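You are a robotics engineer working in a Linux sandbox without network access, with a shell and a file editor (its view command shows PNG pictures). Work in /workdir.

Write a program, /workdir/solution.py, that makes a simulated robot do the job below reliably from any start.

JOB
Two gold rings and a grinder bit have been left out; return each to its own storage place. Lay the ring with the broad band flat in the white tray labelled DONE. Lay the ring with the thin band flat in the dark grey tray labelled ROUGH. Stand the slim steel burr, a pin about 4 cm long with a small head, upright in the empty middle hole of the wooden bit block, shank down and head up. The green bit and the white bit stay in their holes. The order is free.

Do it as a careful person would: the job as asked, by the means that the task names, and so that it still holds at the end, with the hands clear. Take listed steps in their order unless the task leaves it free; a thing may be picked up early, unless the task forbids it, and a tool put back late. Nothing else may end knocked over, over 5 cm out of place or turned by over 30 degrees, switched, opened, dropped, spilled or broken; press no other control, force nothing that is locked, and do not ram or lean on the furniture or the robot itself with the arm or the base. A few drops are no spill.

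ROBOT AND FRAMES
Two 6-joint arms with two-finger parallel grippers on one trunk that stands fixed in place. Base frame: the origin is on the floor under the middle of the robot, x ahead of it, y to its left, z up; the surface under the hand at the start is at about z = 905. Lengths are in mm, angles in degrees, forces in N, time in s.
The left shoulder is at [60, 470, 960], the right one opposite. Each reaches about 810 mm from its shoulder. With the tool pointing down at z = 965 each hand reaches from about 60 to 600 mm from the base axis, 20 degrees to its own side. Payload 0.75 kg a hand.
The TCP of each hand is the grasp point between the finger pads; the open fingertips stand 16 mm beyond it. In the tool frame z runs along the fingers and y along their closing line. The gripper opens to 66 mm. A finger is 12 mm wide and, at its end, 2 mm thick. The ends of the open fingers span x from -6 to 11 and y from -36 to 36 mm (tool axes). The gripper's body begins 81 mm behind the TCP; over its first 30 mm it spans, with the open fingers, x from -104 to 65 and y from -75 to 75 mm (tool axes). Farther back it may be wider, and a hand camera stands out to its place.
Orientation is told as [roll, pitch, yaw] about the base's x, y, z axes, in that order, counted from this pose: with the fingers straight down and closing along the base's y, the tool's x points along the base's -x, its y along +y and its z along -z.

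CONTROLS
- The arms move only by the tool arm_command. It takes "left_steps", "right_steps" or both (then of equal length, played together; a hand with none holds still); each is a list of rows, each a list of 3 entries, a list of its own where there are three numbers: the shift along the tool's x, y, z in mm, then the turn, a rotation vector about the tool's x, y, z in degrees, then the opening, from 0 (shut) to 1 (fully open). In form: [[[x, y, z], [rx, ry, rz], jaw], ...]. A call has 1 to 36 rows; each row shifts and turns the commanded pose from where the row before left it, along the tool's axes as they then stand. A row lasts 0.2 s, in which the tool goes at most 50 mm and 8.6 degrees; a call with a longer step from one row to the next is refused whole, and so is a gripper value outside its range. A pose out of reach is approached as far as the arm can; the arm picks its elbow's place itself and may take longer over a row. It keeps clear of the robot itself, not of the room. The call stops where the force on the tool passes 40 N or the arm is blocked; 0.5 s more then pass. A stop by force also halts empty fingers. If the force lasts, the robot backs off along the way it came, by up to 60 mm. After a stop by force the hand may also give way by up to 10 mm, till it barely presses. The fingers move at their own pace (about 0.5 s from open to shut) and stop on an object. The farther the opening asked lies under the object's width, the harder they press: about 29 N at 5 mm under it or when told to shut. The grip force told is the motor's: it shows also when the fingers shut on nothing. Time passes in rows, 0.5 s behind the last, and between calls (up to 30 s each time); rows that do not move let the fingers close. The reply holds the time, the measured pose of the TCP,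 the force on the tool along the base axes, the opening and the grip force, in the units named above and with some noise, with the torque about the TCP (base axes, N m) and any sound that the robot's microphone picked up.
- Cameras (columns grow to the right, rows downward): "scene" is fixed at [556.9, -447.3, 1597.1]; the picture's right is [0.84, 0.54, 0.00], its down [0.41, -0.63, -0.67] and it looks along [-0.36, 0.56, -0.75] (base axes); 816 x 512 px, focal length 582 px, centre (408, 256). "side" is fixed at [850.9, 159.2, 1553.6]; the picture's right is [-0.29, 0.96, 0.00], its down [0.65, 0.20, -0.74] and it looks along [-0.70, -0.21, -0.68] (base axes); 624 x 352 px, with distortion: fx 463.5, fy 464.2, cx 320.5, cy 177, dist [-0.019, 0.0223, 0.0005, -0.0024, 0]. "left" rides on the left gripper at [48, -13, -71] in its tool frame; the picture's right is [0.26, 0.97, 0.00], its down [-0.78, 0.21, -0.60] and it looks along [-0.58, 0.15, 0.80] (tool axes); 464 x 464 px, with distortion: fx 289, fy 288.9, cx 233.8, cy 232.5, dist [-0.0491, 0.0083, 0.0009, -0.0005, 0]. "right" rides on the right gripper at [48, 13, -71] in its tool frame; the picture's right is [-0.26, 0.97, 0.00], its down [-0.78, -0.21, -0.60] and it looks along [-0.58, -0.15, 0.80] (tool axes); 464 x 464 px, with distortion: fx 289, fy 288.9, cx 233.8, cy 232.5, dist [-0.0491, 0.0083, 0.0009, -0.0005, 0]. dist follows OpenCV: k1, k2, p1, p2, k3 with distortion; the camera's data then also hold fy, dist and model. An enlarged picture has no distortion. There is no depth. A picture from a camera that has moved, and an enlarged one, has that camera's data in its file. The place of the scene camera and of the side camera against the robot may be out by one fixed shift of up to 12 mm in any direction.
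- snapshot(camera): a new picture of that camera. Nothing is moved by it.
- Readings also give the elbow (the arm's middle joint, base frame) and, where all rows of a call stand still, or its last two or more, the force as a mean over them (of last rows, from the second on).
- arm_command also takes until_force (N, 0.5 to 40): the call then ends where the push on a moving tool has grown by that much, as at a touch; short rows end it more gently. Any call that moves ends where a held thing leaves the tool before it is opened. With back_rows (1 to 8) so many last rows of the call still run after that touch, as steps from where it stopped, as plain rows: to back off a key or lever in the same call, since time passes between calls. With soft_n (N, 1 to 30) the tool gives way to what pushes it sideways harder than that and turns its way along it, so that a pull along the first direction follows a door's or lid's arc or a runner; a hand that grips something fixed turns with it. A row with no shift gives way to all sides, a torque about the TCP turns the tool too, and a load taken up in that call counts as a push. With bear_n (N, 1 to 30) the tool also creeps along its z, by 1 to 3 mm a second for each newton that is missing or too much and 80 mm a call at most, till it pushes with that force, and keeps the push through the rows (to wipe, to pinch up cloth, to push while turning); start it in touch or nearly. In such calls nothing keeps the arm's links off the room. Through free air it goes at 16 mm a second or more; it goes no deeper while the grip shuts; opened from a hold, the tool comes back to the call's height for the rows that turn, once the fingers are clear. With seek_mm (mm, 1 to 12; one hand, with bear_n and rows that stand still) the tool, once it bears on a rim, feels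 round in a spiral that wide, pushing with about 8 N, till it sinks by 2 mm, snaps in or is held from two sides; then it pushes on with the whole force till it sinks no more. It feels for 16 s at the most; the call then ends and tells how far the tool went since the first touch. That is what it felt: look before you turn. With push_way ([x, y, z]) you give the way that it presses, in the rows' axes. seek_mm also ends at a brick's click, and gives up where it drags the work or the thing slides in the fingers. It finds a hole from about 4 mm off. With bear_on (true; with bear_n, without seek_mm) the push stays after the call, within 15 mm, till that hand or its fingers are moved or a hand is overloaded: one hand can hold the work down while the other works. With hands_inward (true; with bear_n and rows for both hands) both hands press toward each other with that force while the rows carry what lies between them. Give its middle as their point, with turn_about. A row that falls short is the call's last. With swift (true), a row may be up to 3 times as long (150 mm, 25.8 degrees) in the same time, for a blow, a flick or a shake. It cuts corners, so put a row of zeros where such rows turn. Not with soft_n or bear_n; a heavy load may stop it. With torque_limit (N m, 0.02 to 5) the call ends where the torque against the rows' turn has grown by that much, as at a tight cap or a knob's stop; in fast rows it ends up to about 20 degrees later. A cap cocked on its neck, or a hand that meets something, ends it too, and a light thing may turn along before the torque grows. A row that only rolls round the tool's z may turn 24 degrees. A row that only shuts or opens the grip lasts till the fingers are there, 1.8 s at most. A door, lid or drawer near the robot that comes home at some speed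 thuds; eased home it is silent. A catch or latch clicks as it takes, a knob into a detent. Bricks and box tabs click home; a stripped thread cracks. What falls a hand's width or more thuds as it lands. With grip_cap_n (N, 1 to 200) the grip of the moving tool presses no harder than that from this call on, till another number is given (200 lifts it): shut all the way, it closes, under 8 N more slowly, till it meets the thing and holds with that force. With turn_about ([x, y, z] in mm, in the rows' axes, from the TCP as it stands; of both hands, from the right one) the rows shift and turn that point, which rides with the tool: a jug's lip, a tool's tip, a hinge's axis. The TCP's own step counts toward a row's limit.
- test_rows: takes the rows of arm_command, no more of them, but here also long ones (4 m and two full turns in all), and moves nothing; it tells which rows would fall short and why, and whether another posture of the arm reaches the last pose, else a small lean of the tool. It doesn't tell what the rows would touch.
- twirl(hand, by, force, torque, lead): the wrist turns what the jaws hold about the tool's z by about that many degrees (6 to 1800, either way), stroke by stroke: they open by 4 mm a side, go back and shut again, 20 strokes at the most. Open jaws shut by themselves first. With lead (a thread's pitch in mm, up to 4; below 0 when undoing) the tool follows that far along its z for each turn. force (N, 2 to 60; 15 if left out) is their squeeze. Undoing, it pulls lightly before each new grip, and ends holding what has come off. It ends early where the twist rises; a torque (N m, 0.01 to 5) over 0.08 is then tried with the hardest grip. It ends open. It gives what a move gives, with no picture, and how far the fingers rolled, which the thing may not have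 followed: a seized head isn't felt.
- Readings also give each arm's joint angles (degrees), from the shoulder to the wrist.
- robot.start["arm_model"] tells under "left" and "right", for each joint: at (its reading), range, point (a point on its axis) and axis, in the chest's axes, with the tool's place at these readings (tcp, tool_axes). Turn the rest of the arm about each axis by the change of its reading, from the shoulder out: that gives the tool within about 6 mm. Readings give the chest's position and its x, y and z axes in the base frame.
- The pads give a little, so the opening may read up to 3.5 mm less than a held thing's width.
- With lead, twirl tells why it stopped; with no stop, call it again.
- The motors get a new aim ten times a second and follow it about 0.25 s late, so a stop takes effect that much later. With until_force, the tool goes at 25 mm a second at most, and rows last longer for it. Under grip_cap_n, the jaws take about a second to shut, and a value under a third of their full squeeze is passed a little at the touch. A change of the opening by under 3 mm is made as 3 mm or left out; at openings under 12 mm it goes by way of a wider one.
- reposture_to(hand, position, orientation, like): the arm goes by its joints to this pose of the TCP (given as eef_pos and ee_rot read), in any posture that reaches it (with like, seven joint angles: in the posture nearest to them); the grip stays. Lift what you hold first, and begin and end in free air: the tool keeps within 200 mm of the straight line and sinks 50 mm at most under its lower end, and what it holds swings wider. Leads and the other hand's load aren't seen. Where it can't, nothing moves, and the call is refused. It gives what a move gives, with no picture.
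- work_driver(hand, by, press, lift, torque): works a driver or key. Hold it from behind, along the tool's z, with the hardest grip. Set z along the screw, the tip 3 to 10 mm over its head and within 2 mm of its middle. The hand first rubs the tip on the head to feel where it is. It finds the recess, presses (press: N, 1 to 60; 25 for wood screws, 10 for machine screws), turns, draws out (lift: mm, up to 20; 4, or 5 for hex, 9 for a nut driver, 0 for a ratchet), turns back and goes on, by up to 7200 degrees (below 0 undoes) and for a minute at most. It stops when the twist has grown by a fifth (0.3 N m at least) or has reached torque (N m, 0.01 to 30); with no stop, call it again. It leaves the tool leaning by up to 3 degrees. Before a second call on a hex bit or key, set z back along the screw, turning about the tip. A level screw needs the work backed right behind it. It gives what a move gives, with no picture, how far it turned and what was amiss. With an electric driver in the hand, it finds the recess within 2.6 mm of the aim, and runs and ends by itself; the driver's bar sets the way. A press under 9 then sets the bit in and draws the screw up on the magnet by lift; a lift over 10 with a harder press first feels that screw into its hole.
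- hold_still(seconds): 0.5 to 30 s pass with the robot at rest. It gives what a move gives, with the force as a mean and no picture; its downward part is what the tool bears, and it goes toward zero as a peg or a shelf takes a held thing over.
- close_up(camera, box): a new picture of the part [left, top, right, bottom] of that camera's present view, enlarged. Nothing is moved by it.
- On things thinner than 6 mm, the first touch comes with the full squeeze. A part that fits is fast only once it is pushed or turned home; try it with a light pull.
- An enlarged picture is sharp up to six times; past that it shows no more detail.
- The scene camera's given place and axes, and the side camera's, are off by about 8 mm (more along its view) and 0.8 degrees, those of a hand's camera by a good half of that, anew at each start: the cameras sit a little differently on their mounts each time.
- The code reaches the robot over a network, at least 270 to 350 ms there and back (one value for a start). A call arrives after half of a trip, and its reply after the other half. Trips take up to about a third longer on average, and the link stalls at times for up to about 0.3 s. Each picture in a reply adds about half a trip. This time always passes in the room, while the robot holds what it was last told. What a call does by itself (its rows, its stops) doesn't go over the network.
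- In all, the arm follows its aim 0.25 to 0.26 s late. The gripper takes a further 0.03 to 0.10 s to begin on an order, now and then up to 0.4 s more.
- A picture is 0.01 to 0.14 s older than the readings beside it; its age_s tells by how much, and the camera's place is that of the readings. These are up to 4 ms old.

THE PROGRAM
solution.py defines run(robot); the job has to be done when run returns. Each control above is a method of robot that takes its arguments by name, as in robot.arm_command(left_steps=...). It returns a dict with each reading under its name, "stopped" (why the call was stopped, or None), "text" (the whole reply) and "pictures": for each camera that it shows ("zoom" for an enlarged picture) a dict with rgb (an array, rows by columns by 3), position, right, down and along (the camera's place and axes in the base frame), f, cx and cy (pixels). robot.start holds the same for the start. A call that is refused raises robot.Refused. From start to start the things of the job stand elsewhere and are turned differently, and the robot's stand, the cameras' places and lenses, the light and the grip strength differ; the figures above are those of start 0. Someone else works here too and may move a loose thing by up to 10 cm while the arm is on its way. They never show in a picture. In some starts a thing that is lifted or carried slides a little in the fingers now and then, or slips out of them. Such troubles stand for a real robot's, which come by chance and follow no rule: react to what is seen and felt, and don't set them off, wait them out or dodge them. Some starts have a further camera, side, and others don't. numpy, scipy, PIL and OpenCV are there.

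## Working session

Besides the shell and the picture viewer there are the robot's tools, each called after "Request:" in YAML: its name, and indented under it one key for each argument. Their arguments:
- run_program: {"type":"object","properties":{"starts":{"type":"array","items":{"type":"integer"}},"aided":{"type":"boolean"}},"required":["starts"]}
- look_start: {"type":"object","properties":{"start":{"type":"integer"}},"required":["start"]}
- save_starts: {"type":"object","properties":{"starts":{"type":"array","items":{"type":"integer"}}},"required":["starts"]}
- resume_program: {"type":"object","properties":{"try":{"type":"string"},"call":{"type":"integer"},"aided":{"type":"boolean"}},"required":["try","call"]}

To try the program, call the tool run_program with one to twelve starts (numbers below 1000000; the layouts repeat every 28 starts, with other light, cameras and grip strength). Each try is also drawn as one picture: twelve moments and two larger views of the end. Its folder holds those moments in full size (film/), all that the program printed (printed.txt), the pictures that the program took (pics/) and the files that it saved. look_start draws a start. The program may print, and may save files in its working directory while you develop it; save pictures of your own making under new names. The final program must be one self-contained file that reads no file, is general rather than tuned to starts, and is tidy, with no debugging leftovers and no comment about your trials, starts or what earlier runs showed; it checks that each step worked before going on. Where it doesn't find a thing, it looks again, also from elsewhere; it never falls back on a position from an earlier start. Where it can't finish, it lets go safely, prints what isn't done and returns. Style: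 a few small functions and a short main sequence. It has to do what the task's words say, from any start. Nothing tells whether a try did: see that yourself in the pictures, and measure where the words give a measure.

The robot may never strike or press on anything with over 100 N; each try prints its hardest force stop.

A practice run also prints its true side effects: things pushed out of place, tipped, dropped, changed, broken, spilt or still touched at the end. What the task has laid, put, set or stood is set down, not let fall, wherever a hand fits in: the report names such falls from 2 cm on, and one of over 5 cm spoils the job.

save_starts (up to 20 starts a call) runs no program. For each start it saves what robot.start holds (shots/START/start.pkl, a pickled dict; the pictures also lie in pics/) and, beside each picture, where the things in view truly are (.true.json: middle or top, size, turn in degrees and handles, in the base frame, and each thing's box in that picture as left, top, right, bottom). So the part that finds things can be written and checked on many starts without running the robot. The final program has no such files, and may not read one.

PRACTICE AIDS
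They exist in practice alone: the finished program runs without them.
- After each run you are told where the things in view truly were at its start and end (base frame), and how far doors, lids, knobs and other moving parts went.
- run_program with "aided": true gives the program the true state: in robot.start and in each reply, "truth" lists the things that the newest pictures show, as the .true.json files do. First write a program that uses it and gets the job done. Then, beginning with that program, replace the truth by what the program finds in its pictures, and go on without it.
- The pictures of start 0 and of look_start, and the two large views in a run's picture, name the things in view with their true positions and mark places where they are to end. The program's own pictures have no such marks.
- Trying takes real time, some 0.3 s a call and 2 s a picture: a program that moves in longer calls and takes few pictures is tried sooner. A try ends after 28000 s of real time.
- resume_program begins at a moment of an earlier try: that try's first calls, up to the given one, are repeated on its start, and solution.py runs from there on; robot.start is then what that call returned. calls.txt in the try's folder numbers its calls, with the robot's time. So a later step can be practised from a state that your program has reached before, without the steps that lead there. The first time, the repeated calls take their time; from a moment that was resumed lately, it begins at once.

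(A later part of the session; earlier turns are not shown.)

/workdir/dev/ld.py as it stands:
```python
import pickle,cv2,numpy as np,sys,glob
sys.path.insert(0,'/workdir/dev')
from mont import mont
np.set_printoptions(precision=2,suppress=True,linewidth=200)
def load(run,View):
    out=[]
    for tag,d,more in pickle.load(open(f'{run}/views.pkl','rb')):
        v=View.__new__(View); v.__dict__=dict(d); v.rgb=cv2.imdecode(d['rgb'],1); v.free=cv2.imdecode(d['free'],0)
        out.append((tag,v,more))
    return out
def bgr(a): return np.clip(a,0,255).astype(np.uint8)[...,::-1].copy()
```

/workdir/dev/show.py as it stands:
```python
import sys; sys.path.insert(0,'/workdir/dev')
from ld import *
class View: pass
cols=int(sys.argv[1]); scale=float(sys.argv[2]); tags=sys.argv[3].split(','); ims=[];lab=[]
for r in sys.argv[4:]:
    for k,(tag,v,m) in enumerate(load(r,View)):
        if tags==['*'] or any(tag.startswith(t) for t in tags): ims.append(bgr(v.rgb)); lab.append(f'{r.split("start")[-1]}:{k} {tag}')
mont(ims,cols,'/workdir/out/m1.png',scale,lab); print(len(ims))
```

```bash
cd /workdir && for s in 0 8 12; do echo == $s; cut -c1-230 runs/013_start$s/log.txt; done; python3 dev/show.py 13 0.3 'hole,peck' runs/013_start{0,8,12}
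```

```text
== 0
[1.78 2.21 2.06] [ 0.42 -2.4  -0.79 -4.86] [109, 80, 63, 102, 8, 77]
hole [ 440.63 -196.07  925.  ] 0.9563429
burr [ 339.04 -105.42  907.4 ] 0.3 0.5316508
burr [ 342.14 -104.83  907.4 ] 0.0 0.56023747
   touch 3 [ 0.42 -0.71  4.85] [5.  2.2 9.6]
burr [ 342.93 -104.74  907.4 ] -0.2 0.52001697
grasp err [-0.37 -0.82  0.  ]
opening 1.9
([337.0, -98.0, 907.0], 87, 902.0)
end [10.1  0.   9.5] pin [0.76 0.   0.65]
([336.0, -97.0, 934.0], 88, 929.0)
end [11.42  0.01 10.63] 0.7656418 local offset [ 0.    0.   -1.85]
(1.0, -45, array([ 55.19,  27.8 ,  83.11, -47.16,  84.  , 110.12]))
hole [ 438.98 -196.76  925.  ] 0.9539731
([440.0, -186.0, 1003.0], 1, 984.0)
hole [ 436.9  -194.49  925.  ] 0.9531034
([438.0, -186.0, 973.0], 1, 954.0)
triang [ 442.55 -201.83  919.4 ]
   touch 1 [-0.5   0.09 -0.07] [4.2 2.9 0.4]
   touch 4 [ 0.63 -0.16  2.34] [1.4 3.3 2.4]
   touch 7 [ 1.81 -0.27  5.  ] [7.2 9.4 7. ]
ray [ 444.46 -204.54  917.41]
hole [ 445.95 -204.39  917.41] 0.96186864
end [11.64 -0.34 10.74] 0.699594 ([448.0, -186.0, 944.0], 2, 925.0) [444.0, -192.0, 915.0] side err [-2.53  6.54  0.  ]
peck 0 [-0.43  0.85  1.44] [-0.28 -0.41 -3.68] [-2.1 -2.5 -2. ] ([445.0, -193.0, 940.0], 3, 921.0) [444.0, -192.0, 915.0]
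peck 0 [-0.1  -0.38  0.76] [ 0.01 -0.87 -4.18] [ 1.   3.1 -0.7] ([445.0, -194.0, 939.0], 3, 920.0) [444.0, -193.0, 915.0]
peck 0 [ 0.12 -0.22  1.04] [2.33 0.73 0.16] [-0.4  1.9  2.2] ([447.0, -194.0, 944.0], 5, 925.0) [444.0, -193.0, 915.0]
peck 0 [-1.85  0.73  3.54] [-0.08  1.33  0.4 ] [-0.7 -0.1  2.6] ([446.0, -192.0, 944.0], 6, 925.0) [446.0, -194.0, 915.0]
peck 0 [-0.91  0.52  1.92] [0.23 0.78 0.04] [ 5.5 12.1  5.1] ([445.0, -192.0, 944.0], 5, 925.0) [446.0, -194.0, 915.0]
peck 0 [-0.72 -2.5   1.94] [-0.08 -0.29  0.4 ] [-2.1 -4.5  0. ] ([445.0, -193.0, 944.0], 6, 925.0) [448.0, -193.0, 915.0]
peck 0 [-0.49 -0.7   2.22] [-0.16  0.4   0.1 ] [-1.1 -2.9  0.3] ([445.0, -193.0, 944.0], 6, 925.0) [448.0, -193.0, 915.0]
peck 0 [-0.98 -1.07  3.02] [ 0.25 -0.07  0.32] [1.2 3.5 2.6] ([445.0, -193.0, 944.0], 6, 925.0) [449.0, -193.0, 915.0]
peck 0 [-1.01  0.38  2.54] [ 1.01 -0.24  0.2 ] [3.  4.8 1.5] ([445.0, -194.0, 944.0], 6, 925.0) [450.0, -193.0, 915.0]
peck 0 [-1.69  0.41  2.42] [ 0.54 -0.25  0.08] [1.2 3.  1.8] ([445.0, -193.0, 944.0], 7, 925.0) [451.0, -193.0, 915.0]
sag [-0.05 -0.6  -0.02 -0.32 -0.25  0.34] play [0.18 1.25 0.41 0.23 0.1  0.26]
hole [ 451.57 -202.82  917.41] 0.9449247
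([448.0, -197.0, 994.0], 15, 974.0)
hole [ 452.23 -203.52  917.41] 0.95106184
([452.0, -196.0, 966.0], 15, 946.0)
triang [ 450.15 -200.93  919.93]
   touch 1 [-0.01 -0.2   0.34] [-4.2 -6.  -4.2]
   touch 4 [ 0.7  -0.19  1.34] [-0.2  1.6  0. ]
   touch 7 [ 1.71 -0.51  3.9 ] [1.6 2.6 1.8]
ray [ 452.7  -204.14  916.82]
hole [ 453.06 -203.9   916.82] 0.95897305
end [12.35 -0.55 11.31] 0.6862592 ([457.0, -189.0, 943.0], 18, 924.0) [451.0, -193.0, 915.0] side err [-2.48  6.96  0.  ]
peck 8 [0.99 0.37 6.05] [ 0.93  0.37 -0.71] [-6.7 -8.4 -3.2] ([455.0, -196.0, 943.0], 19, 923.0) [451.0, -192.0, 915.0]
peck 8 [-0.29 -0.    3.55] [ 0.65  0.57 -0.61] [-1.9 -1.9 -0.7] ([455.0, -195.0, 943.0], 20, 923.0) [451.0, -192.0, 915.0]
peck 8 [-0.24 -0.08  2.82] [ 0.51 -0.1  -0.81] [6.4 8.6 3.9] ([455.0, -196.0, 942.0], 20, 923.0) [451.0, -192.0, 915.0]
peck 8 [-0.92 -1.23  1.25] [ 0.33 -0.07 -0.39] [-5.7 -8.6 -1.5] ([454.0, -195.0, 943.0], 20, 924.0) [452.0, -192.0, 915.0]
peck 8 [-0.94 -0.51  2.03] [ 0.56  0.24 -0.3 ] [-1.5 -2.1 -0.2] ([455.0, -195.0, 943.0], 21, 924.0) [452.0, -192.0, 915.0]
peck 8 [-1.8  -1.34  1.67] [-1.24  0.2  -0.23] [-4.4 -3.5  0.2] ([453.0, -194.0, 943.0], 21, 924.0) [453.0, -192.0, 915.0]
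peck 8 [-1.39  0.66  4.44] [-0.06  0.61 -0.31] [-0.5  0.7  0.4] ([455.0, -195.0, 943.0], 21, 924.0) [453.0, -192.0, 915.0]
   STOP stopped in row 7 (right hand): the held thing left the tool; the commanded pose is now the measured one
Traceback (most recent call last):
  File "solution.py", line 533, in run
    _run(Spy(robot))
    ~~~~^^^^^^^^^^^^
  File "solution.py", line 495, in run
    go(hole+aim-3.5*UP,pace=1.5,free=False); e=loc(E()-hole); aim=aim-0.4*(E()-hole)*[1,1,0]
    ~~^^^^^^^^^^^^^^^^^^^^^^^^^^^^^^^^^^^^^
  File "solution.py", line 482, in go
    def go(p,**k): h.move(p-h.goal_axes@end,**k)
                   ~~~~~~^^^^^^^^^^^^^^^^^^^^^^^
  File "solution.py", line 243, in move
    self.send(led + [led[-1], path[-1] + self.sag], jaw)
    ~~~~~~~~~^^^^^^^^^^^^^^^^^^^^^^^^^^^^^^^^^^^^^^^^^^^
  File "solution.py", line 219, in send
    self.run_rows(rows)
    ~~~~~~~~~~~~~^^^^^^
  File "solution.py", line 227, in run_rows
    raise Trouble(f"the {self.name} arm stopped: {reply['stopped']}")
<run_path>.Trouble: the right arm stopped: stopped in row 7 (right hand): the held thing left the tool; the commanded pose is now the measured one

real time 321 cpu 5
== 8
[-1.73  3.53  3.42] [ 2.57  0.89 -1.4  -4.82] [81, 65, 54, 98, 5, 43]
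hole [ 432.69 -255.62  925.  ] 0.96893764
burr [ 341.25 -154.78  907.4 ] 0.9 0.51509374
burr [ 342.77 -154.16  907.4 ] 1.9 0.48520416
   touch 3 [-0.66  0.22  0.23] [-5.7 -4.   0.2]
   touch 7 [-0.46  0.36  4.03] [1.7 1.  7.6]
burr [ 342.28 -155.97  907.4 ] 1.3 0.53276235
grasp err [0.04 2.12 0.  ]
opening 1.8
([338.0, -148.0, 907.0], 87, 902.0)
end [10.62  0.   10.69] pin [0.76 0.   0.65]
([337.0, -149.0, 927.0], 88, 922.0)
end [11.39  0.02 11.36] 0.7365863 local offset [0.   0.   2.97]
(0.0, 85, array([   9.35,    9.15,  111.31,   54.46,   60.04, -106.62]))
hole [ 425.01 -256.68  925.  ] 0.9129676
([436.0, -261.0, 1003.0], 3, 984.0)
   STOP stopped in row 5 (right hand): the held thing left the tool; the commanded pose is now the measured one
Traceback (most recent call last):
  File "solution.py", line 533, in run
    _run(Spy(robot))
    ~~~~^^^^^^^^^^^^
  File "solution.py", line 486, in run
    h.move(hole+up*UP-A@end,A,pace=10); hole,v=see_hole(h,hole); say(tr(robot)); rays.append((v.place,unit(hole-v.place)))
    ~~~~~~^^^^^^^^^^^^^^^^^^^^^^^^^^^^
  File "solution.py", line 243, in move
    self.send(led + [led[-1], path[-1] + self.sag], jaw)
    ~~~~~~~~~^^^^^^^^^^^^^^^^^^^^^^^^^^^^^^^^^^^^^^^^^^^
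  File "solution.py", line 219, in send
    self.run_rows(rows)
    ~~~~~~~~~~~~~^^^^^^
  File "solution.py", line 227, in run_rows
    raise Trouble(f"the {self.name} arm stopped: {reply['stopped']}")
<run_path>.Trouble: the right arm stopped: stopped in row 5 (right hand): the held thing left the tool; the commanded pose is now the measured one

real time 75 cpu 3
== 12
[ 0.5  -1.96 -1.1 ] [ 2.76  0.45 -1.63 -2.  ] [88, 64, 43, 74, 14, 81]
hole [ 366.39 -240.83  925.  ] 0.94675004
burr [ 342.48 -103.82  907.4 ] 0.1 0.50053513
burr [ 341.87 -102.23  907.4 ] 2.3 0.48695716
   touch 3 [-0.15 -0.58  0.36] [-3.6 -2.4  1.3]
   touch 7 [-0.09 -0.3   4.3 ] [19.4 16.2 11.6]
burr [ 341.6  -104.56  907.4 ] 1.5 0.51917034
grasp err [0.18 1.97 0.  ]
opening 1.7
([339.0, -98.0, 908.0], 87, 903.0)
end [10.97  0.   11.18] pin [0.76 0.   0.66]
([339.0, -99.0, 931.0], 88, 926.0)
end [10.89 -0.22 11.07] 0.9129026 local offset [0.  0.  2.7]
(np.float64(13.392552990808802), 70, array([ 18.01,  -7.03, 132.36,  62.13,  40.61, -98.75]))
hole [ 359.26 -237.73  925.  ] 0.9024887
([369.0, -247.0, 1002.0], 2, 983.0)
hole [ 357.94 -238.52  925.  ] 0.7745956
([363.0, -245.0, 973.0], 2, 954.0)
triang [ 360.34 -234.13  921.77]
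   touch 1 [-0.18 -0.14 -0.24] [10.2  4.9  0.6]
   touch 4 [-0.12  0.24  2.75] [ 1.4  3.9 -1.1]
ray [ 360.97 -232.05  920.52]
hole [ 361.03 -230.58  920.52] 0.6378939
end [11.35 -0.37 11.45] 0.8882965 ([358.0, -238.0, 944.0], 3, 925.0) [366.0, -234.0, 915.0] side err [-3.28  5.67  0.  ]
peck 0 [-2.16  1.81  0.04] [1.12 0.31 0.  ] [ 5.5 -0.3  3.3] ([365.0, -236.0, 944.0], 5, 925.0) [370.0, -233.0, 915.0]
peck 0 [-0.7   0.57  1.18] [ 0.43 -0.84  0.01] [-0.7  2.2 -0.2] ([366.0, -237.0, 944.0], 5, 925.0) [372.0, -233.0, 915.0]
peck 0 [-0.3  -0.6   3.44] [ 0.16 -0.16  0.12] [-1.1  0.4 -0.8] ([365.0, -237.0, 944.0], 4, 925.0) [372.0, -232.0, 915.0]
peck 0 [-1.92  0.83  0.56] [ 0.8  -0.27 -0.01] [-0.5 -0.2  1. ] ([365.0, -236.0, 944.0], 5, 925.0) [373.0, -231.0, 915.0]
peck 0 [-1.41  0.57  1.6 ] [ 0.48 -0.11  0.08] [1.1 0.  1.6] ([365.0, -236.0, 944.0], 5, 925.0) [374.0, -230.0, 915.0]
peck 0 [-1.07  0.61  1.92] [ 0.29 -0.82  0.11] [3.2 3.2 1.2] ([366.0, -237.0, 944.0], 5, 925.0) [375.0, -229.0, 915.0]
peck 0 [-1.16  0.21  2.72] [-0.92  0.08  0.29] [-4.1  1.3 -0.3] ([364.0, -238.0, 944.0], 5, 925.0) [375.0, -229.0, 915.0]
peck 0 [-2.03  1.38  1.2 ] [ 0.18 -0.06  0.07] [-0.3  0.   0.6] ([365.0, -237.0, 944.0], 5, 925.0) [376.0, -228.0, 915.0]
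peck 0 [-0.99  0.15  2.3 ] [-0.32 -0.29  0.07] [-1.8  1.3 -0.5] ([365.0, -237.0, 944.0], 5, 925.0) [376.0, -228.0, 915.0]
peck 0 [-0.33  0.37  3.64] [0.19 0.52 0.1 ] [-0.2  0.8 -0.6] ([364.0, -237.0, 944.0], 5, 925.0) [376.0, -228.0, 915.0]
sag [ 0.21 -0.07  0.29  0.78 -0.85 -0.84] play [0.13 0.87 0.43 0.21 0.28 0.16]
hole [ 371.12 -228.92  920.52] 0.90935117
([364.0, -229.0, 996.0], 11, 976.0)
hole [ 371.55 -228.14  920.52] 0.8699471
([374.0, -229.0, 967.0], 12, 948.0)
triang [ 369.98 -231.01  923.06]
   touch 1 [0.49 1.27 1.06] [ 1.6  2.8 -1.9]
   touch 4 [0.29 0.47 0.16] [1.5 1.2 0.5]
   touch 7 [1.02 1.2  3.11] [-0.6  0.1  0. ]
ray [ 372.33 -226.6   919.16]
hole [ 372.1  -226.06  919.16] 0.7150489
end [11.74 -0.15 11.83] 0.93751985 ([370.0, -229.0, 944.0], 12, 924.0) [376.0, -228.0, 915.0] side err [-3.77  5.69  0.  ]
peck 8 [-0.71 -0.02  1.1 ] [ 0.87 -0.65  0.1 ] [-2.3  0.1 -1. ] ([377.0, -227.0, 944.0], 12, 924.0) [377.0, -227.0, 915.0]
peck 8 [ 0.19 -0.03  3.16] [ 1.05 -1.24 -0.01] [-3.3 -0.3 -2.2] ([377.0, -227.0, 944.0], 14, 924.0) [377.0, -227.0, 915.0]
peck 8 [0.8  0.68 3.67] [ 1.03  0.26 -0.3 ] [-1.   0.5 -0.3] ([376.0, -227.0, 943.0], 14, 924.0) [377.0, -227.0, 915.0]
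peck 8 [-2.59  2.15  1.09] [ 0.89 -0.41 -0.1 ] [0.  0.3 1.8] ([377.0, -227.0, 943.0], 16, 924.0) [379.0, -225.0, 915.0]
peck 8 [-0.56  0.14  3.95] [ 0.53 -0.24 -0.2 ] [7.5 2.  3.5] ([377.0, -228.0, 943.0], 18, 924.0) [380.0, -225.0, 915.0]
peck 8 [-0.69 -0.21  3.56] [-0.65  0.03 -0.63] [-4.5 -1.1 -1.8] ([376.0, -228.0, 943.0], 19, 924.0) [380.0, -225.0, 915.0]
peck 8 [-1.2   0.86  0.2 ] [-0.16  0.89 -0.63] [2.1 0.3 2.9] ([375.0, -227.0, 943.0], 19, 924.0) [381.0, -225.0, 915.0]
peck 8 [-0.42  0.75  3.04] [-0.41  0.55 -0.71] [-3.6 -0.1 -0.1] ([375.0, -228.0, 943.0], 20, 924.0) [381.0, -225.0, 915.0]
peck 8 [-2.15  1.23  1.19] [-0.43  0.48 -0.7 ] [ 1.1 -0.1  0.5] ([376.0, -228.0, 943.0], 19, 924.0) [382.0, -224.0, 915.0]
peck 8 [-0.71  0.19  2.74] [ 0.21 -0.15 -0.73] [2.6 0.7 2.2] ([376.0, -228.0, 943.0], 20, 924.0) [383.0, -224.0, 915.0]
sag [-0.05 -0.42  0.49  0.29 -0.85 -0.58] play [0.25 0.87 0.56 0.21 0.36 0.21]
real time 353 cpu 5
53
```

```bash
cd /workdir; ls; wc -l dev/*.py; cat dev/core.py
```

```text
dev
log.txt
out
pics
runs
shots
solution.py
start0
   23 dev/a10.py
   10 dev/a2.py
   76 dev/a3.py
   14 dev/a4.py
   21 dev/a5.py
   18 dev/a6.py
   20 dev/a7.py
   12 dev/a8.py
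   16 dev/a9.py
   74 dev/base.py
  361 dev/core.py
   30 dev/e1.py
   91 dev/e10.py
   22 dev/e11.py
   19 dev/e2.py
   21 dev/e3.py
   25 dev/e4.py
   32 dev/e5.py
   72 dev/e6.py
   21 dev/e7.py
   33 dev/e8.py
   19 dev/e9.py
   11 dev/ld.py
   16 dev/mont.py
   71 dev/rig.py
   45 dev/see.py
    8 dev/show.py
   38 dev/spy.py
   14 dev/summ.py
 1233 total
import itertools

import cv2
import numpy as np
from scipy.optimize import least_squares
from scipy.spatial.transform import Rotation

BENCH = 905.0                        # height of the bench top
UP = np.array([0.0, 0.0, 1.0])
DOWN_POSE = np.diag([-1.0, 1.0, -1.0])
TIP = np.array([2.5, 0.0, 16.0])     # middle of the fingers' ends, tool frame
TIP_HALF = 5.0                       # half the width of a finger's end
FULL_OPEN = 66.0
JOINTS = [0, 1, 3, 4, 5, 6]          # the readings' entries that are real joints
FRICTION = np.radians([0.15, 0.80, 0.36, 0.15, 0.2, 0.15])   # how far a joint trails its command


class Trouble(Exception):
    """A step did not work out."""


# ---------------------------------------------------------------- geometry

def unit(v):
    return v / np.linalg.norm(v, axis=-1, keepdims=True)


def turn(vector):
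    """Rotation matrix of a rotation vector in degrees."""
    return cv2.Rodrigues(np.radians(np.asarray(vector, float)))[0]


def turn_of(matrix):
    return Rotation.from_matrix(matrix).as_rotvec(degrees=True)


def way(heading):
    return np.array([np.cos(np.radians(heading)), np.sin(np.radians(heading)), 0.0])


def heading_of(v):
    return np.degrees(np.arctan2(v[1], v[0]))


def wrap(angle, period=360.0):
    return (angle + period / 2) % period - period / 2


def at_height(point, height):
    return np.array([point[0], point[1], BENCH + height])


def tool_axes(heading, lean=0.0):
    """The fingers lean from straight down toward the heading; the camera is on their rear side."""
    return turn(heading * UP) @ turn([0, -lean, 0]) @ DOWN_POSE


def grid(us, vs):
    return np.stack(np.meshgrid(us, vs, indexing="ij"), -1)


class View:
    """A picture with its camera; `hidden` holds convex bodies (corner lists) that block it."""

    def __init__(self, picture, place, axes, hidden=()):
        self.rgb, self.place, self.axes = picture["rgb"], place, axes
        self.focal = np.array([picture["f"], picture.get("fy", picture["f"])])
        self.centre = np.array([picture["cx"], picture["cy"]])
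        self.k1, self.k2 = picture.get("dist", [0, 0])[:2]
        self.free = np.ones(self.rgb.shape[:2], np.uint8)
        for corners in hidden:
            outline = np.clip(self.pixels(corners, False), -2e4, 2e4).astype(np.int32)
            cv2.fillConvexPoly(self.free, cv2.convexHull(outline), 0)

    def lens(self, xy):
        r2 = np.minimum((xy ** 2).sum(-1, keepdims=True), 2.0)
        return 1 + self.k1 * r2 + self.k2 * r2 ** 2

    def pixels(self, points, distort=True):
        d = (points - self.place) @ self.axes
        xy = d[..., :2] / np.maximum(d[..., 2:], 1.0)
        return self.centre + self.focal * xy * (self.lens(xy) if distort else 1)

    def rays(self, pixels):
        seen = xy = (pixels - self.centre) / self.focal
        for _ in range(4):
            xy = seen / self.lens(xy)
        return unit(np.concatenate([xy, np.ones_like(xy[..., :1])], -1) @ self.axes.T)

    def sample(self, points):
        """Colours at a grid of points, and which of them are in sight."""
        uv = (self.pixels(points) - 0.5).astype(np.float32)
        rgb = cv2.remap(self.rgb.astype(np.float32), uv, None, cv2.INTER_LINEAR, borderMode=cv2.BORDER_REPLICATE)
        return rgb, cv2.remap(self.free, uv, None, cv2.INTER_NEAREST) > 0


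class Plan:
    """A view redrawn on a plane; unless told otherwise it is level, with rows along x and columns along y."""

    def __init__(self, view, middle, half, step, ways=np.eye(3)[:2]):
        half = np.broadcast_to(half, 2)
        self.step, self.ways, self.origin = step, ways, middle - half @ ways
        self.points = self.point(grid(*[np.arange(int(2 * h / step) + 1) for h in half]))
        self.rgb, self.seen = view.sample(self.points)
        self.log = np.log(self.rgb + 8)

    def point(self, index):
        return self.origin + np.asarray(index) * self.step @ self.ways


def hit(place, rays, z):
    return place + rays * (z - place[..., 2:]) / rays[..., 2:]


def blur(image, sigma):
    return cv2.GaussianBlur(np.asarray(image, np.float32), (0, 0), sigma)


def shrink(mask, radius):
    return cv2.erode(mask.astype(np.uint8), np.ones((2 * radius + 1,) * 2, np.uint8)) > 0


def peak(scores):
    """Sub-pixel index and value of a map's highest point."""
    index = np.array(np.unravel_index(np.argmax(scores), scores.shape))
    top, fine = scores[tuple(index)], index.astype(float)
    for axis, step in enumerate(np.eye(scores.ndim, dtype=int)):
        if 0 < index[axis] < scores.shape[axis] - 1:
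            low, high = scores[tuple(index - step)], scores[tuple(index + step)]
            fine[axis] += 0.5 * (high - low) / max(2 * top - low - high, 1e-9)
    return fine, top


# ---------------------------------------------------------------- the arms

class Chain:
    """Kinematics of one arm in the frame of its readings."""

    def __init__(self, start, name):
        model, chest = start["arm_model"][name], np.array(start["chest position"])
        self.home = np.radians(np.array(model["at"])[JOINTS])
        self.limits = np.radians(np.array(model["range"])[JOINTS])
        self.points = np.array(model["point"])[JOINTS] + chest
        self.axes = unit(np.array(model["axis"])[JOINTS])
        self.tcp = np.array(model["tcp"]) + chest
        self.tool = Rotation.from_matrix(np.array(model["tool_axes"]).T).as_matrix()

    def pose(self, joints):
        """TCP, tool axes and Jacobian."""
        rot, shift, axes, points = np.eye(3), np.zeros(3), [], []
        for axis, point, angle in zip(self.axes, self.points, joints - self.home):
            axes.append(rot @ axis)
            points.append(rot @ point + shift)
            rot = rot @ cv2.Rodrigues(axis * angle)[0]
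            shift = points[-1] - rot @ point
        tcp, axes = rot @ self.tcp + shift, np.array(axes)
        return tcp, rot @ self.tool, np.vstack([np.cross(axes, tcp - np.array(points)).T, axes.T])

    def solve(self, tcp, axes, joints):
        """The posture nearest to `joints` that has this pose, or None."""
        for _ in range(25):
            now, now_axes, jacobian = self.pose(joints)
            error = np.r_[tcp - now, np.radians(turn_of(axes @ now_axes.T))]
            if np.abs(error * [1, 1, 1, 300, 300, 300]).max() < 0.01:
                return joints
            step = np.linalg.lstsq(jacobian, error, rcond=None)[0]
            joints = joints + step / max(1.0, np.abs(step).max() / 0.3)
        return None

    def easy(self, joints):
        """Is the posture well inside the ranges, with neither elbow nor wrist straight?"""
        if joints is None:
            return False
        room = np.minimum(joints - self.limits[:, 0], self.limits[:, 1] - joints)
        return np.degrees(room).min() > 4 and np.degrees(joints[[2, 4]]).min() > 18


class Hand:
    """One arm with its camera. Places are those of the fingertips, corrected by the calibration."""

    def __init__(self, robot, name):
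        self.robot, self.name, self.side = robot, name, 1 if name == "left" else -1
        self.chain = Chain(robot.start, name)
        self.shoulder = self.chain.points[1]
        self.bias, self.offset = np.eye(3), np.zeros(3)
        self.jaw, self.sag, self.play = FULL_OPEN, np.zeros(6), FRICTION
        self.read(robot.start)
        self.commanded = self.tcp, DOWN_POSE
        camera = robot.start["pictures"][name]
        self.picture = camera
        self.given_mount = self.read_axes.T @ (camera["position"] - self.tcp)
        self.mount = self.given_mount
        self.mount_axes = self.read_axes.T @ camera_axes(camera)

    def read(self, reply):
        self.tcp = np.array(reply[self.name + "_eef_pos"])
        self.read_axes = Rotation.from_euler("xyz", reply[self.name + "_ee_rot"], degrees=True).as_matrix() @ DOWN_POSE
        self.joints = np.radians(np.array(reply[self.name + "_joint angles"])[JOINTS])
        self.opening = reply[self.name + "_opening"]

    @property
    def axes(self):
        return self.bias @ self.read_axes

    @property
    def tip(self):
        return self.tcp + self.offset + self.axes @ TIP

    def posture(self, tip, axes, near):
        return self.chain.solve(tip - self.offset - axes @ TIP, self.bias.T @ axes, near)

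    def send(self, postures, jaw=None):
        self.jaw = self.jaw if jaw is None else jaw
        rows = []
        for joints in postures:
            (before, before_axes), self.commanded = self.commanded, self.chain.pose(joints)[:2]
            rows.append([(before_axes.T @ (self.commanded[0] - before)).tolist(),
                         turn_of(before_axes.T @ self.commanded[1]).tolist(), self.jaw / FULL_OPEN])
        self.run_rows(rows)

    def run_rows(self, rows):
        for first in range(0, len(rows), 36):
            reply = self.robot.arm_command(**{self.name + "_steps": rows[first:first + 36]})
            self.read(reply)
            if reply["stopped"]:
                self.commanded = self.tcp, self.read_axes
                raise Trouble(f"the {self.name} arm stopped: {reply['stopped']}")

    def move(self, tip, axes=None, jaw=None, pace=30.0, free=True):
        """A straight move, each joint being led by what it trails; free moves teach how much that is."""
        axes = self.goal_axes if axes is None else axes
        swing = turn_of(axes @ self.axes.T)
        count = int(max(np.linalg.norm(tip - self.tip) / pace, np.linalg.norm(swing) / 5.5)) + 1
        path = []
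        for part in np.linspace(0, 1, count + 1):
            goal = self.tip + part * (tip - self.tip), turn(part * swing) @ self.axes
            path.append(self.posture(*goal, path[-1] if path else self.joints))
            if path[-1] is None:
                raise Trouble(f"the {self.name} arm does not reach {tip.round()}")
        ways = np.clip(np.degrees(np.diff(path, axis=0)) * count / 0.15, -1, 1)
        led = list(path[1:] + self.sag + ways * self.play)
        self.goal_axes = axes
        self.send(led + [led[-1], path[-1] + self.sag], jaw)
        if free:
            miss = path[-1] - self.posture(self.tip, self.axes, self.joints)
            self.sag = np.clip(self.sag + 0.3 * miss, -0.03, 0.03)
            self.play = np.clip(self.play + 0.3 * miss * ways[-1], 0.5 * FRICTION, 1.8 * FRICTION)

    def grip(self, opening):
        self.jaw = opening
        self.run_rows([[[0, 0, 0], [0, 0, 0], opening / FULL_OPEN]] * 3)

    def view_of(self, picture):
        """The picture with its camera placed by the calibration and the fingers masked."""
        read_axes = camera_axes(picture) @ self.mount_axes.T
        tcp = picture["position"] - read_axes @ self.given_mount + self.offset
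        axes = self.bias @ read_axes
        fingers = [tcp + (TIP + finger(self.opening, side, 0.6)) @ axes.T for side in (-1, 1)]
        view = View(picture, tcp + axes @ self.mount, axes @ self.mount_axes, fingers)
        view.tcp, view.tool = tcp, axes
        return view

    def look(self, point=None, half=None):
        """A whole picture, or a close-up that shows `half` mm to each side of the point."""
        if point is None:
            return self.view_of(self.robot.snapshot(camera=self.name)["pictures"][self.name])
        place = self.tcp + self.offset + self.axes @ self.mount
        whole = View(self.picture, place, self.axes @ self.mount_axes)
        size = np.array(whole.rgb.shape[1::-1])
        reach = np.clip(half * whole.focal[0] / ((point - place) @ whole.axes[:, 2]), size.min() / 12, size.min() / 2)
        middle = np.clip(whole.pixels(point), reach, size - reach)
        box = np.r_[middle - reach, middle + reach].round().astype(int).tolist()
        return self.view_of(self.robot.close_up(camera=self.name, box=box)["pictures"]["zoom"])


def camera_axes(picture):
    return Rotation.from_matrix(np.array([picture["right"], picture["down"], picture["along"]]).T).as_matrix()


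def finger(opening, side, margin=0.0):
    """Corners of one finger, from the fingertips' middle, in tool axes."""
    return np.array([[x * (half + margin), side * (opening / 2 + y), z]
                     for half, inner, outer, z in ((TIP_HALF, 0, 2, margin), (12, 0, 9, -20), (27, 6, 24, -62))
                     for x in (-1, 1) for y in (inner - margin, outer + margin)])


# ---------------------------------------------------------------- calibration

def fingertip_rays(hand, view):
    """Rays, in tool axes, to the inner near corners of the two open fingertips."""
    flat = grid(np.arange(-25, 25, 0.1), np.arange(-55, 55, 0.1))
    points = np.concatenate([flat, np.full_like(flat[..., :1], TIP[2])], -1)
    grey = view.sample(view.tcp + points @ view.tool.T)[0].mean(-1)
    rays = []
    for side in (-1, 1):
        black = np.median(grey[:60, ::-side][:, :30])
        dark = grey < black + 0.35 * (np.median(grey[300:]) - black)
        labels = cv2.connectedComponents(dark.astype(np.uint8))[1]
        own = labels == np.bincount(labels[:60, ::-side][:, :30].ravel()).argmax()
        own &= dark & (side * flat[..., 1] > 15)
        if not own.any():
            return None
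        corner = points[own][np.argmax(points[own] @ [1, -0.6 * side, 0])]
        rays.append(unit(corner - hand.mount))
    return rays


def calibrate_mount(hand, views):
    """Place the camera in the tool frame by where it sees the fingertips."""
    corners = [TIP + [TIP_HALF, side * hand.opening / 2, 0] for side in (-1, 1)]
    mounts = []
    for rays in filter(None, (fingertip_rays(hand, view) for view in views)):
        across = [np.eye(3) - np.outer(ray, ray) for ray in rays]
        mounts.append(np.linalg.solve(sum(across), sum(a @ c for a, c in zip(across, corners))))
    return np.array(mounts)


def texture(view):
    """The bench's fine pattern, seen from above, and where that is valid."""
    plan = Plan(view, [400, 0, BENCH], (200, 500), 1.0)
    grey = plan.log.mean(-1)
    near = np.linalg.norm(plan.points - view.place, axis=-1) < 1.5 * (view.place[2] - BENCH)
    valid = shrink(plan.seen & near & (grey > np.median(grey[plan.seen & near]) - 0.7), 3)
    fine = blur(grey, 1.2) - blur(grey * valid, 7) / (blur(valid, 7) + 1e-3)
    return plan, np.clip(fine, -0.04, 0.04) * valid, valid


def matches(first, second, half=18, reach=22):
    """Pairs of plan points at which two textures show the same patch."""
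    (plan, one, valid), (_, two, valid_two) = first, second
    both, edge, pairs = valid & valid_two, half + reach, []
    for i, j in itertools.product(*[range(edge, n - edge, 12) for n in one.shape]):
        patch = np.s_[i - half:i + half, j - half:j + half]
        if both[patch].mean() > 0.85:
            index, score = peak(cv2.matchTemplate(two[i - edge:i + edge, j - edge:j + edge], one[patch], cv2.TM_CCOEFF_NORMED))
            if score > 0.55:
                pairs.append([plan.point([i, j]), plan.point(index - reach + [i, j])])
    return np.array(pairs).reshape(-1, 2, 3)


def calibrate_bias(hand, views):
    """Find the tilt and height error of the readings: the bench must look alike from all places."""
    textures = [texture(view) for view in views]
    links = [(i, j, matches(textures[i], textures[j])) for i, j in itertools.combinations(range(len(views)), 2)]

    def errors(x):
        each, gaps = x[4:].reshape(-1, 6), []

        def on_bench(k, points):
            view, rot = views[k], turn(x[:3] + each[k, :3])
            place = view.tcp + rot @ (view.place - view.tcp) + each[k, 3:] + x[3] * UP
            return hit(place, (points - view.place) @ rot.T, BENCH)[:, :2]

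        for i, j, pairs in links:
            gap = (on_bench(i, pairs[:, 0]) - on_bench(j, pairs[:, 1])).ravel()
            gaps.append(np.sign(gap) * np.sqrt(np.log1p((gap / 0.6) ** 2)))
        return np.r_[np.concatenate(gaps), x[:4] / [4, 4, 4, 8], (each / [0.2, 0.2, 0.2, 0.6, 0.6, 0.6]).ravel()]

    fit = least_squares(errors, np.zeros(4 + 6 * len(views)))
    hand.bias, hand.offset = turn(fit.x[:3]) @ hand.bias, hand.offset + fit.x[3] * UP
    return fit, [len(l[2]) for l in links]
```

```bash
cd /workdir; cat dev/see.py dev/rig.py dev/e11.py dev/spy.py dev/ld.py dev/show.py
```

```text
# ---------------------------------------------------------------- seeing

def stroke(points, weight=1.0):
    """Line segments through some points and their mirror images: rows of start, end and weight."""
    z = np.array(points, float) @ [1, 1j]
    return np.array([[a, b, weight] for line in (z, z.conj()) for a, b in zip(line, line[1:])])


def arc(radius, span):
    return [radius * way(angle)[:2] for angle in np.linspace(0, span / 2, 9)]


HEAD = np.array([(6.8, 1.5), (8.8, 2.6), (11.5, 3.0), (15, 2.3), (19, 0.4)])
BURR = np.vstack([stroke([(-19, 1.5), (6.8, 1.5)]), stroke([(-19, 0), (-19, 1.3)], 4), stroke(HEAD, 1.3)]
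                 + [stroke(HEAD * [1, k], 0.3) for k in (0.25, 0.5, 0.75)]
                 + [stroke([(21 * end, y), (30 * end, y)], -0.5) for end in (-1, 1) for y in (0.7, 1.5)])
HOLE_RIM = stroke(arc(1.75, 200))
SHANK_END = np.vstack([stroke([(-4, 1.5), (-0.3, 1.5)]), stroke([(-0.1, 1.3), (0.35, 0.5), (0.35, 0)], 2),
                       stroke([(1.2, 1.5), (4, 1.5)], -1)])


def edges(plan, sigma, faint):
    """Edge strength (0 to 1) with the doubled direction as its phase."""
    smooth = blur(plan.log, sigma / plan.step)
    square = ((np.gradient(smooth, axis=0) + 1j * np.gradient(smooth, axis=1)) ** 2).mean(-1) / plan.step ** 2
    return square / (np.abs(square) + faint ** 2) * shrink(plan.seen, int(2 * sigma / plan.step) + 1)


def correlate(image, kernel):
    return cv2.filter2D(np.float32(image), -1, np.float32(kernel), borderType=cv2.BORDER_CONSTANT)


def follow(field, outline, heading, step):
    """For each point of a plan, how well the edges follow an outline laid there."""
    ends, weights = outline[:, :2] * np.exp(1j * np.radians(heading)) / step, outline[:, 2].real
    radius = int(np.abs(ends).max()) + 2
    kernel = np.zeros((2 * radius + 1,) * 2, complex)
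    for (a, b), weight in zip(ends, weights):
        points = np.linspace(a, b, int(2 * abs(b - a)) + 2)
        index = (np.round([points.real, points.imag]) + radius).astype(int)
        np.add.at(kernel, tuple(index), -weight * (b - a) ** 2 / abs(b - a) / len(points))
    kernel /= np.abs(ends[:, 1] - ends[:, 0]) @ np.maximum(weights, 0)
    return correlate(field.real, kernel.real) + correlate(field.imag, kernel.imag)
def see_burr(h,P,hd=0):
    v=keep('burr',h.look(P,35))
    pl=Plan(v,at_height(P,2.4),32,0.25); f=edges(pl,0.25,0.2)
    hs=np.arange(-12,13,3)+hd
    i,sc=peak(np.array([follow(f,BURR,x,pl.step) for x in hs]))
    say('burr',pl.point(i[1:]),round(hs[0]+3*i[0],1),sc)
    return pl.point(i[1:]),hs[0]+3*i[0]
def hole_in(v,P,half):
    pl=Plan(v,P,half+3,0.1); f=edges(pl,0.15,0.2)
    S=follow(f,HOLE_RIM,heading_of(v.place-P),pl.step)
    S[np.linalg.norm(pl.points-P,axis=-1)>half]=0
    i,sc=peak(S); return pl.point(i),sc
def see_hole(h,P,half=14):
    v=keep('hole',h.look(P,half+7),P=P,tip=h.tip)
    p,sc=hole_in(v,P,half); say('hole',p,sc)
    return p,v
def end_in(v,end,pin,half=(7,4)):
    P=v.tcp+v.tool@(TIP+end); u=v.tool@pin; w=unit(np.cross(u,P-v.place))
    pl=Plan(v,P,np.array(half)+5,0.1,np.array([u,w])); f=edges(pl,0.12,0.2)
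    S=follow(f,SHANK_END,0,pl.step); S[:50]=0;S[-50:]=0;S[:,:50]=0;S[:,-50:]=0
    i,sc=peak(S); return v.tool.T@(pl.point(i)-v.tcp)-TIP,sc
def tr(robot,n='steel burr bit'):
    t=true_things(robot.truth).get(n); return t and (t['centre'],t['tilt'],t['foot_top_z'][0])
def touch(h,g,zs=(3,7,11)):
    for z in zs:
        h.move(g-z*UP,pace=2,free=False); e=h.tip-(g-z*UP); say('   touch',z,e,h.force)
        if e[2]>2.5: return
_read=Hand.read
def _r(self,reply): _read(self,reply); self.force=np.array(reply[self.name+'_contact_force'])
Hand.read=_r
def prepare(robot,L=38):
    T=true_things(robot.truth)
    H={n:Hand(robot,n) for n in ('left','right')}
    for h in H.values(): h.move(np.array([260,380*h.side,1075.]),tool_axes(0))
    h=H['right']; views=[]
    for x,y in [(250,280),(380,320),(380,150),(250,70)]:
        g=np.array([x,y*h.side,1075.]); h.move(g,tool_axes(0)); views.append(h.look())
    m=calibrate_mount(h,views)
    h.mount=m[np.argmin(np.sort(np.linalg.norm(m[:,None]-m,axis=-1),1)[:,1])]
    for v in views: v.place=v.tcp+v.tool@h.mount
    fit,n=calibrate_bias(h,views); say(h.mount-h.given_mount,fit.x[:4],n)
    B=T['wooden bit block']; hole=at_height(B['centre'],20)
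    h.move(at_height(hole,110),tool_axes(heading_of(hole-h.shoulder),15)); hole,_=see_hole(h,hole)
    P=np.array(T['steel burr bit']['centre'])
    h.move(at_height(P,100),tool_axes(0,0)); P,hd=see_burr(h,P)
    def grasp_tip(P,hd,up):
        A=tool_axes(hd,-L); return at_height(P,up)-0.5*way(hd)+A[:,0]*TIP_HALF,A
    h.move(*grasp_tip(P,hd,30),jaw=24); P,hd=see_burr(h,P,hd); off=h.offset
    for k in range(3):
        h.move(*grasp_tip(P,hd,5),pace=8); g,A=grasp_tip(P,hd,0); touch(h,g)
        h.offset=h.offset+(g[2]-h.tip[2])*UP
        P,hd=see_burr(h,P,hd); e=h.tip-grasp_tip(P,hd,0)[0]; say('grasp err',e)
        if abs(e@way(hd))<1.2 and np.linalg.norm(e)<4: break
        h.move(h.tip+5*UP)
    h.grip(0); say('opening',h.opening); keep('gripped',h.look(P,25)); say(tr(robot))
    A=h.axes; end=A.T@(at_height(P,1.5)-19*way(hd)-h.tip); end[1]=0
    pin=A.T@-(way(hd)+0.05*UP); pin[1]=0; pin=unit(pin); say('end',end,'pin',pin)
    h.move(h.tip+30*UP,pace=10); v=keep('lifted',h.look(h.tip+h.axes@end,13),end=end,pin=pin); say(tr(robot))
    end,sc=end_in(v,end,pin); say('end',end,sc,'local offset',h.offset-off); h.offset=off
    lean=np.degrees(np.arctan2(pin[0],pin[2]))
    best=None
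    for hd in range(-180,180,5):
        q0=h.posture(hole+60*UP,tool_axes(hd,20),h.joints)
        q=h.posture(hole+15*UP,tool_axes(hd,lean),q0 if q0 is not None else h.joints)
        if h.chain.easy(q) and abs(hd-30)<110:
            c=abs(wrap(hd-B['yaw']-90,180))+max(0,45-np.degrees(q[4]))
            if best is None or c<best[0]: best=(c,hd,np.degrees(q))
    say(best); hd=best[1]
    h.move(at_height(h.tip,90),tool_axes(0,0),pace=10)
    h.move(at_height(hole,90),tool_axes(hd,15),pace=10)
    return h,hole,hd,lean,end,pin
def run(robot):
    h,hole,hd,lean,end,pin=prepare(robot)
    E=lambda: h.tip+h.axes@end
    loc=lambda d:np.array([d@way(hd),d@way(hd+90),d[2]])
    def go(p,**k): h.move(p-h.goal_axes@end,**k)
    for tilt in (0,8):
        A=tool_axes(hd,lean-tilt); rays=[]
        for up in (50,22):
            h.move(hole+up*UP-A@end,A,pace=10); hole,v=see_hole(h,hole); say(tr(robot)); rays.append((v.place,unit(hole-v.place)))
        X=[np.eye(3)-np.outer(d,d) for c,d in rays]; hole=np.linalg.solve(sum(X),sum(x@c for x,(c,d) in zip(X,rays))); say('triang',hole)
        side=hole+6*way(hd+90)
        go(side+8*UP,pace=5); go(side+4*UP,pace=2); touch(h,side-h.goal_axes@end,(1,4,7,10))
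        hole=hit(*rays[-1],E()[2]); say('ray',hole)
        hole,v=see_hole(h,hole,3); e2,sc=end_in(v,end,pin,(1.5,1.5)); say('end',e2,sc,tr(robot),tr(robot,'wooden bit block')[0],'side err',loc(E()-hole))
        aim=np.zeros(3)
        for k in range(10):
            go(at_height(E(),hole[2]-BENCH+6),pace=3,free=k>0 and e[2]>-1); go(hole+aim+2.5*UP,pace=2); e0=loc(E()-hole)
            go(hole+aim-3.5*UP,pace=1.5,free=False); e=loc(E()-hole); aim=aim-0.4*(E()-hole)*[1,1,0]
            v=keep('peck',h.look(hole,9),end=end,pin=pin,hole=hole)
            say('peck',tilt,e0,e,h.force,tr(robot),tr(robot,'wooden bit block')[0])
        say('sag',np.degrees(h.sag),'play',np.degrees(h.play))
        go(E()+8*UP,pace=3,free=False)


import pickle as _pickle, time as _time, traceback as _tb
_out = open("log.txt", "w")
_KEPT = []
np.set_printoptions(precision=2, suppress=True, linewidth=200)
def say(*a):
    print(*a, file=_out, flush=True)
class Spy:
    def __init__(s, robot):
        s.robot, s.start, s.Refused, s.n, s.truth = robot, robot.start, robot.Refused, 0, robot.start.get("truth")
    def __getattr__(s, name):
        f = getattr(s.robot, name)
        def call(**kw):
            r = f(**kw); s.n += 1
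            s.truth = r.get("truth", s.truth)
            if r.get("stopped"): say("   STOP", r["stopped"])
            if "sound" in r["text"] or "hear" in r["text"] or "short" in r["text"]: say("   NOTE", [l for l in r["text"].split("\n") if "sound" in l or "hear" in l or "short" in l])
            return r
        return call
def true_things(things):
    T = {}
    for t in things or []:
        if "centre" in t or t["name"] not in T: T[t["name"]] = t
    return T
def keep(tag, view, **more):
    d = dict(view.__dict__); d["rgb"] = cv2.imencode(".png", view.rgb)[1]; d["free"] = cv2.imencode(".png", view.free)[1]
    _KEPT.append((tag, d, more))
    return view
_run = run
def run(robot):
    t = _time.time()
    try:
        _run(Spy(robot))
    except Exception:
        say(_tb.format_exc()); print(_tb.format_exc()[-600:])
    say("real time", round(_time.time() - t), "cpu", round(_time.process_time()))
    _pickle.dump(_KEPT, open("views.pkl", "wb"))
import pickle,cv2,numpy as np,sys,glob
sys.path.insert(0,'/workdir/dev')
from mont import mont
np.set_printoptions(precision=2,suppress=True,linewidth=200)
def load(run,View):
    out=[]
    for tag,d,more in pickle.load(open(f'{run}/views.pkl','rb')):
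        v=View.__new__(View); v.__dict__=dict(d); v.rgb=cv2.imdecode(d['rgb'],1); v.free=cv2.imdecode(d['free'],0)
        out.append((tag,v,more))
    return out
def bgr(a): return np.clip(a,0,255).astype(np.uint8)[...,::-1].copy()
import sys; sys.path.insert(0,'/workdir/dev')
from ld import *
class View: pass
cols=int(sys.argv[1]); scale=float(sys.argv[2]); tags=sys.argv[3].split(','); ims=[];lab=[]
for r in sys.argv[4:]:
    for k,(tag,v,m) in enumerate(load(r,View)):
        if tags==['*'] or any(tag.startswith(t) for t in tags): ims.append(bgr(v.rgb)); lab.append(f'{r.split("start")[-1]}:{k} {tag}')
mont(ims,cols,'/workdir/out/m1.png',scale,lab); print(len(ims))
```

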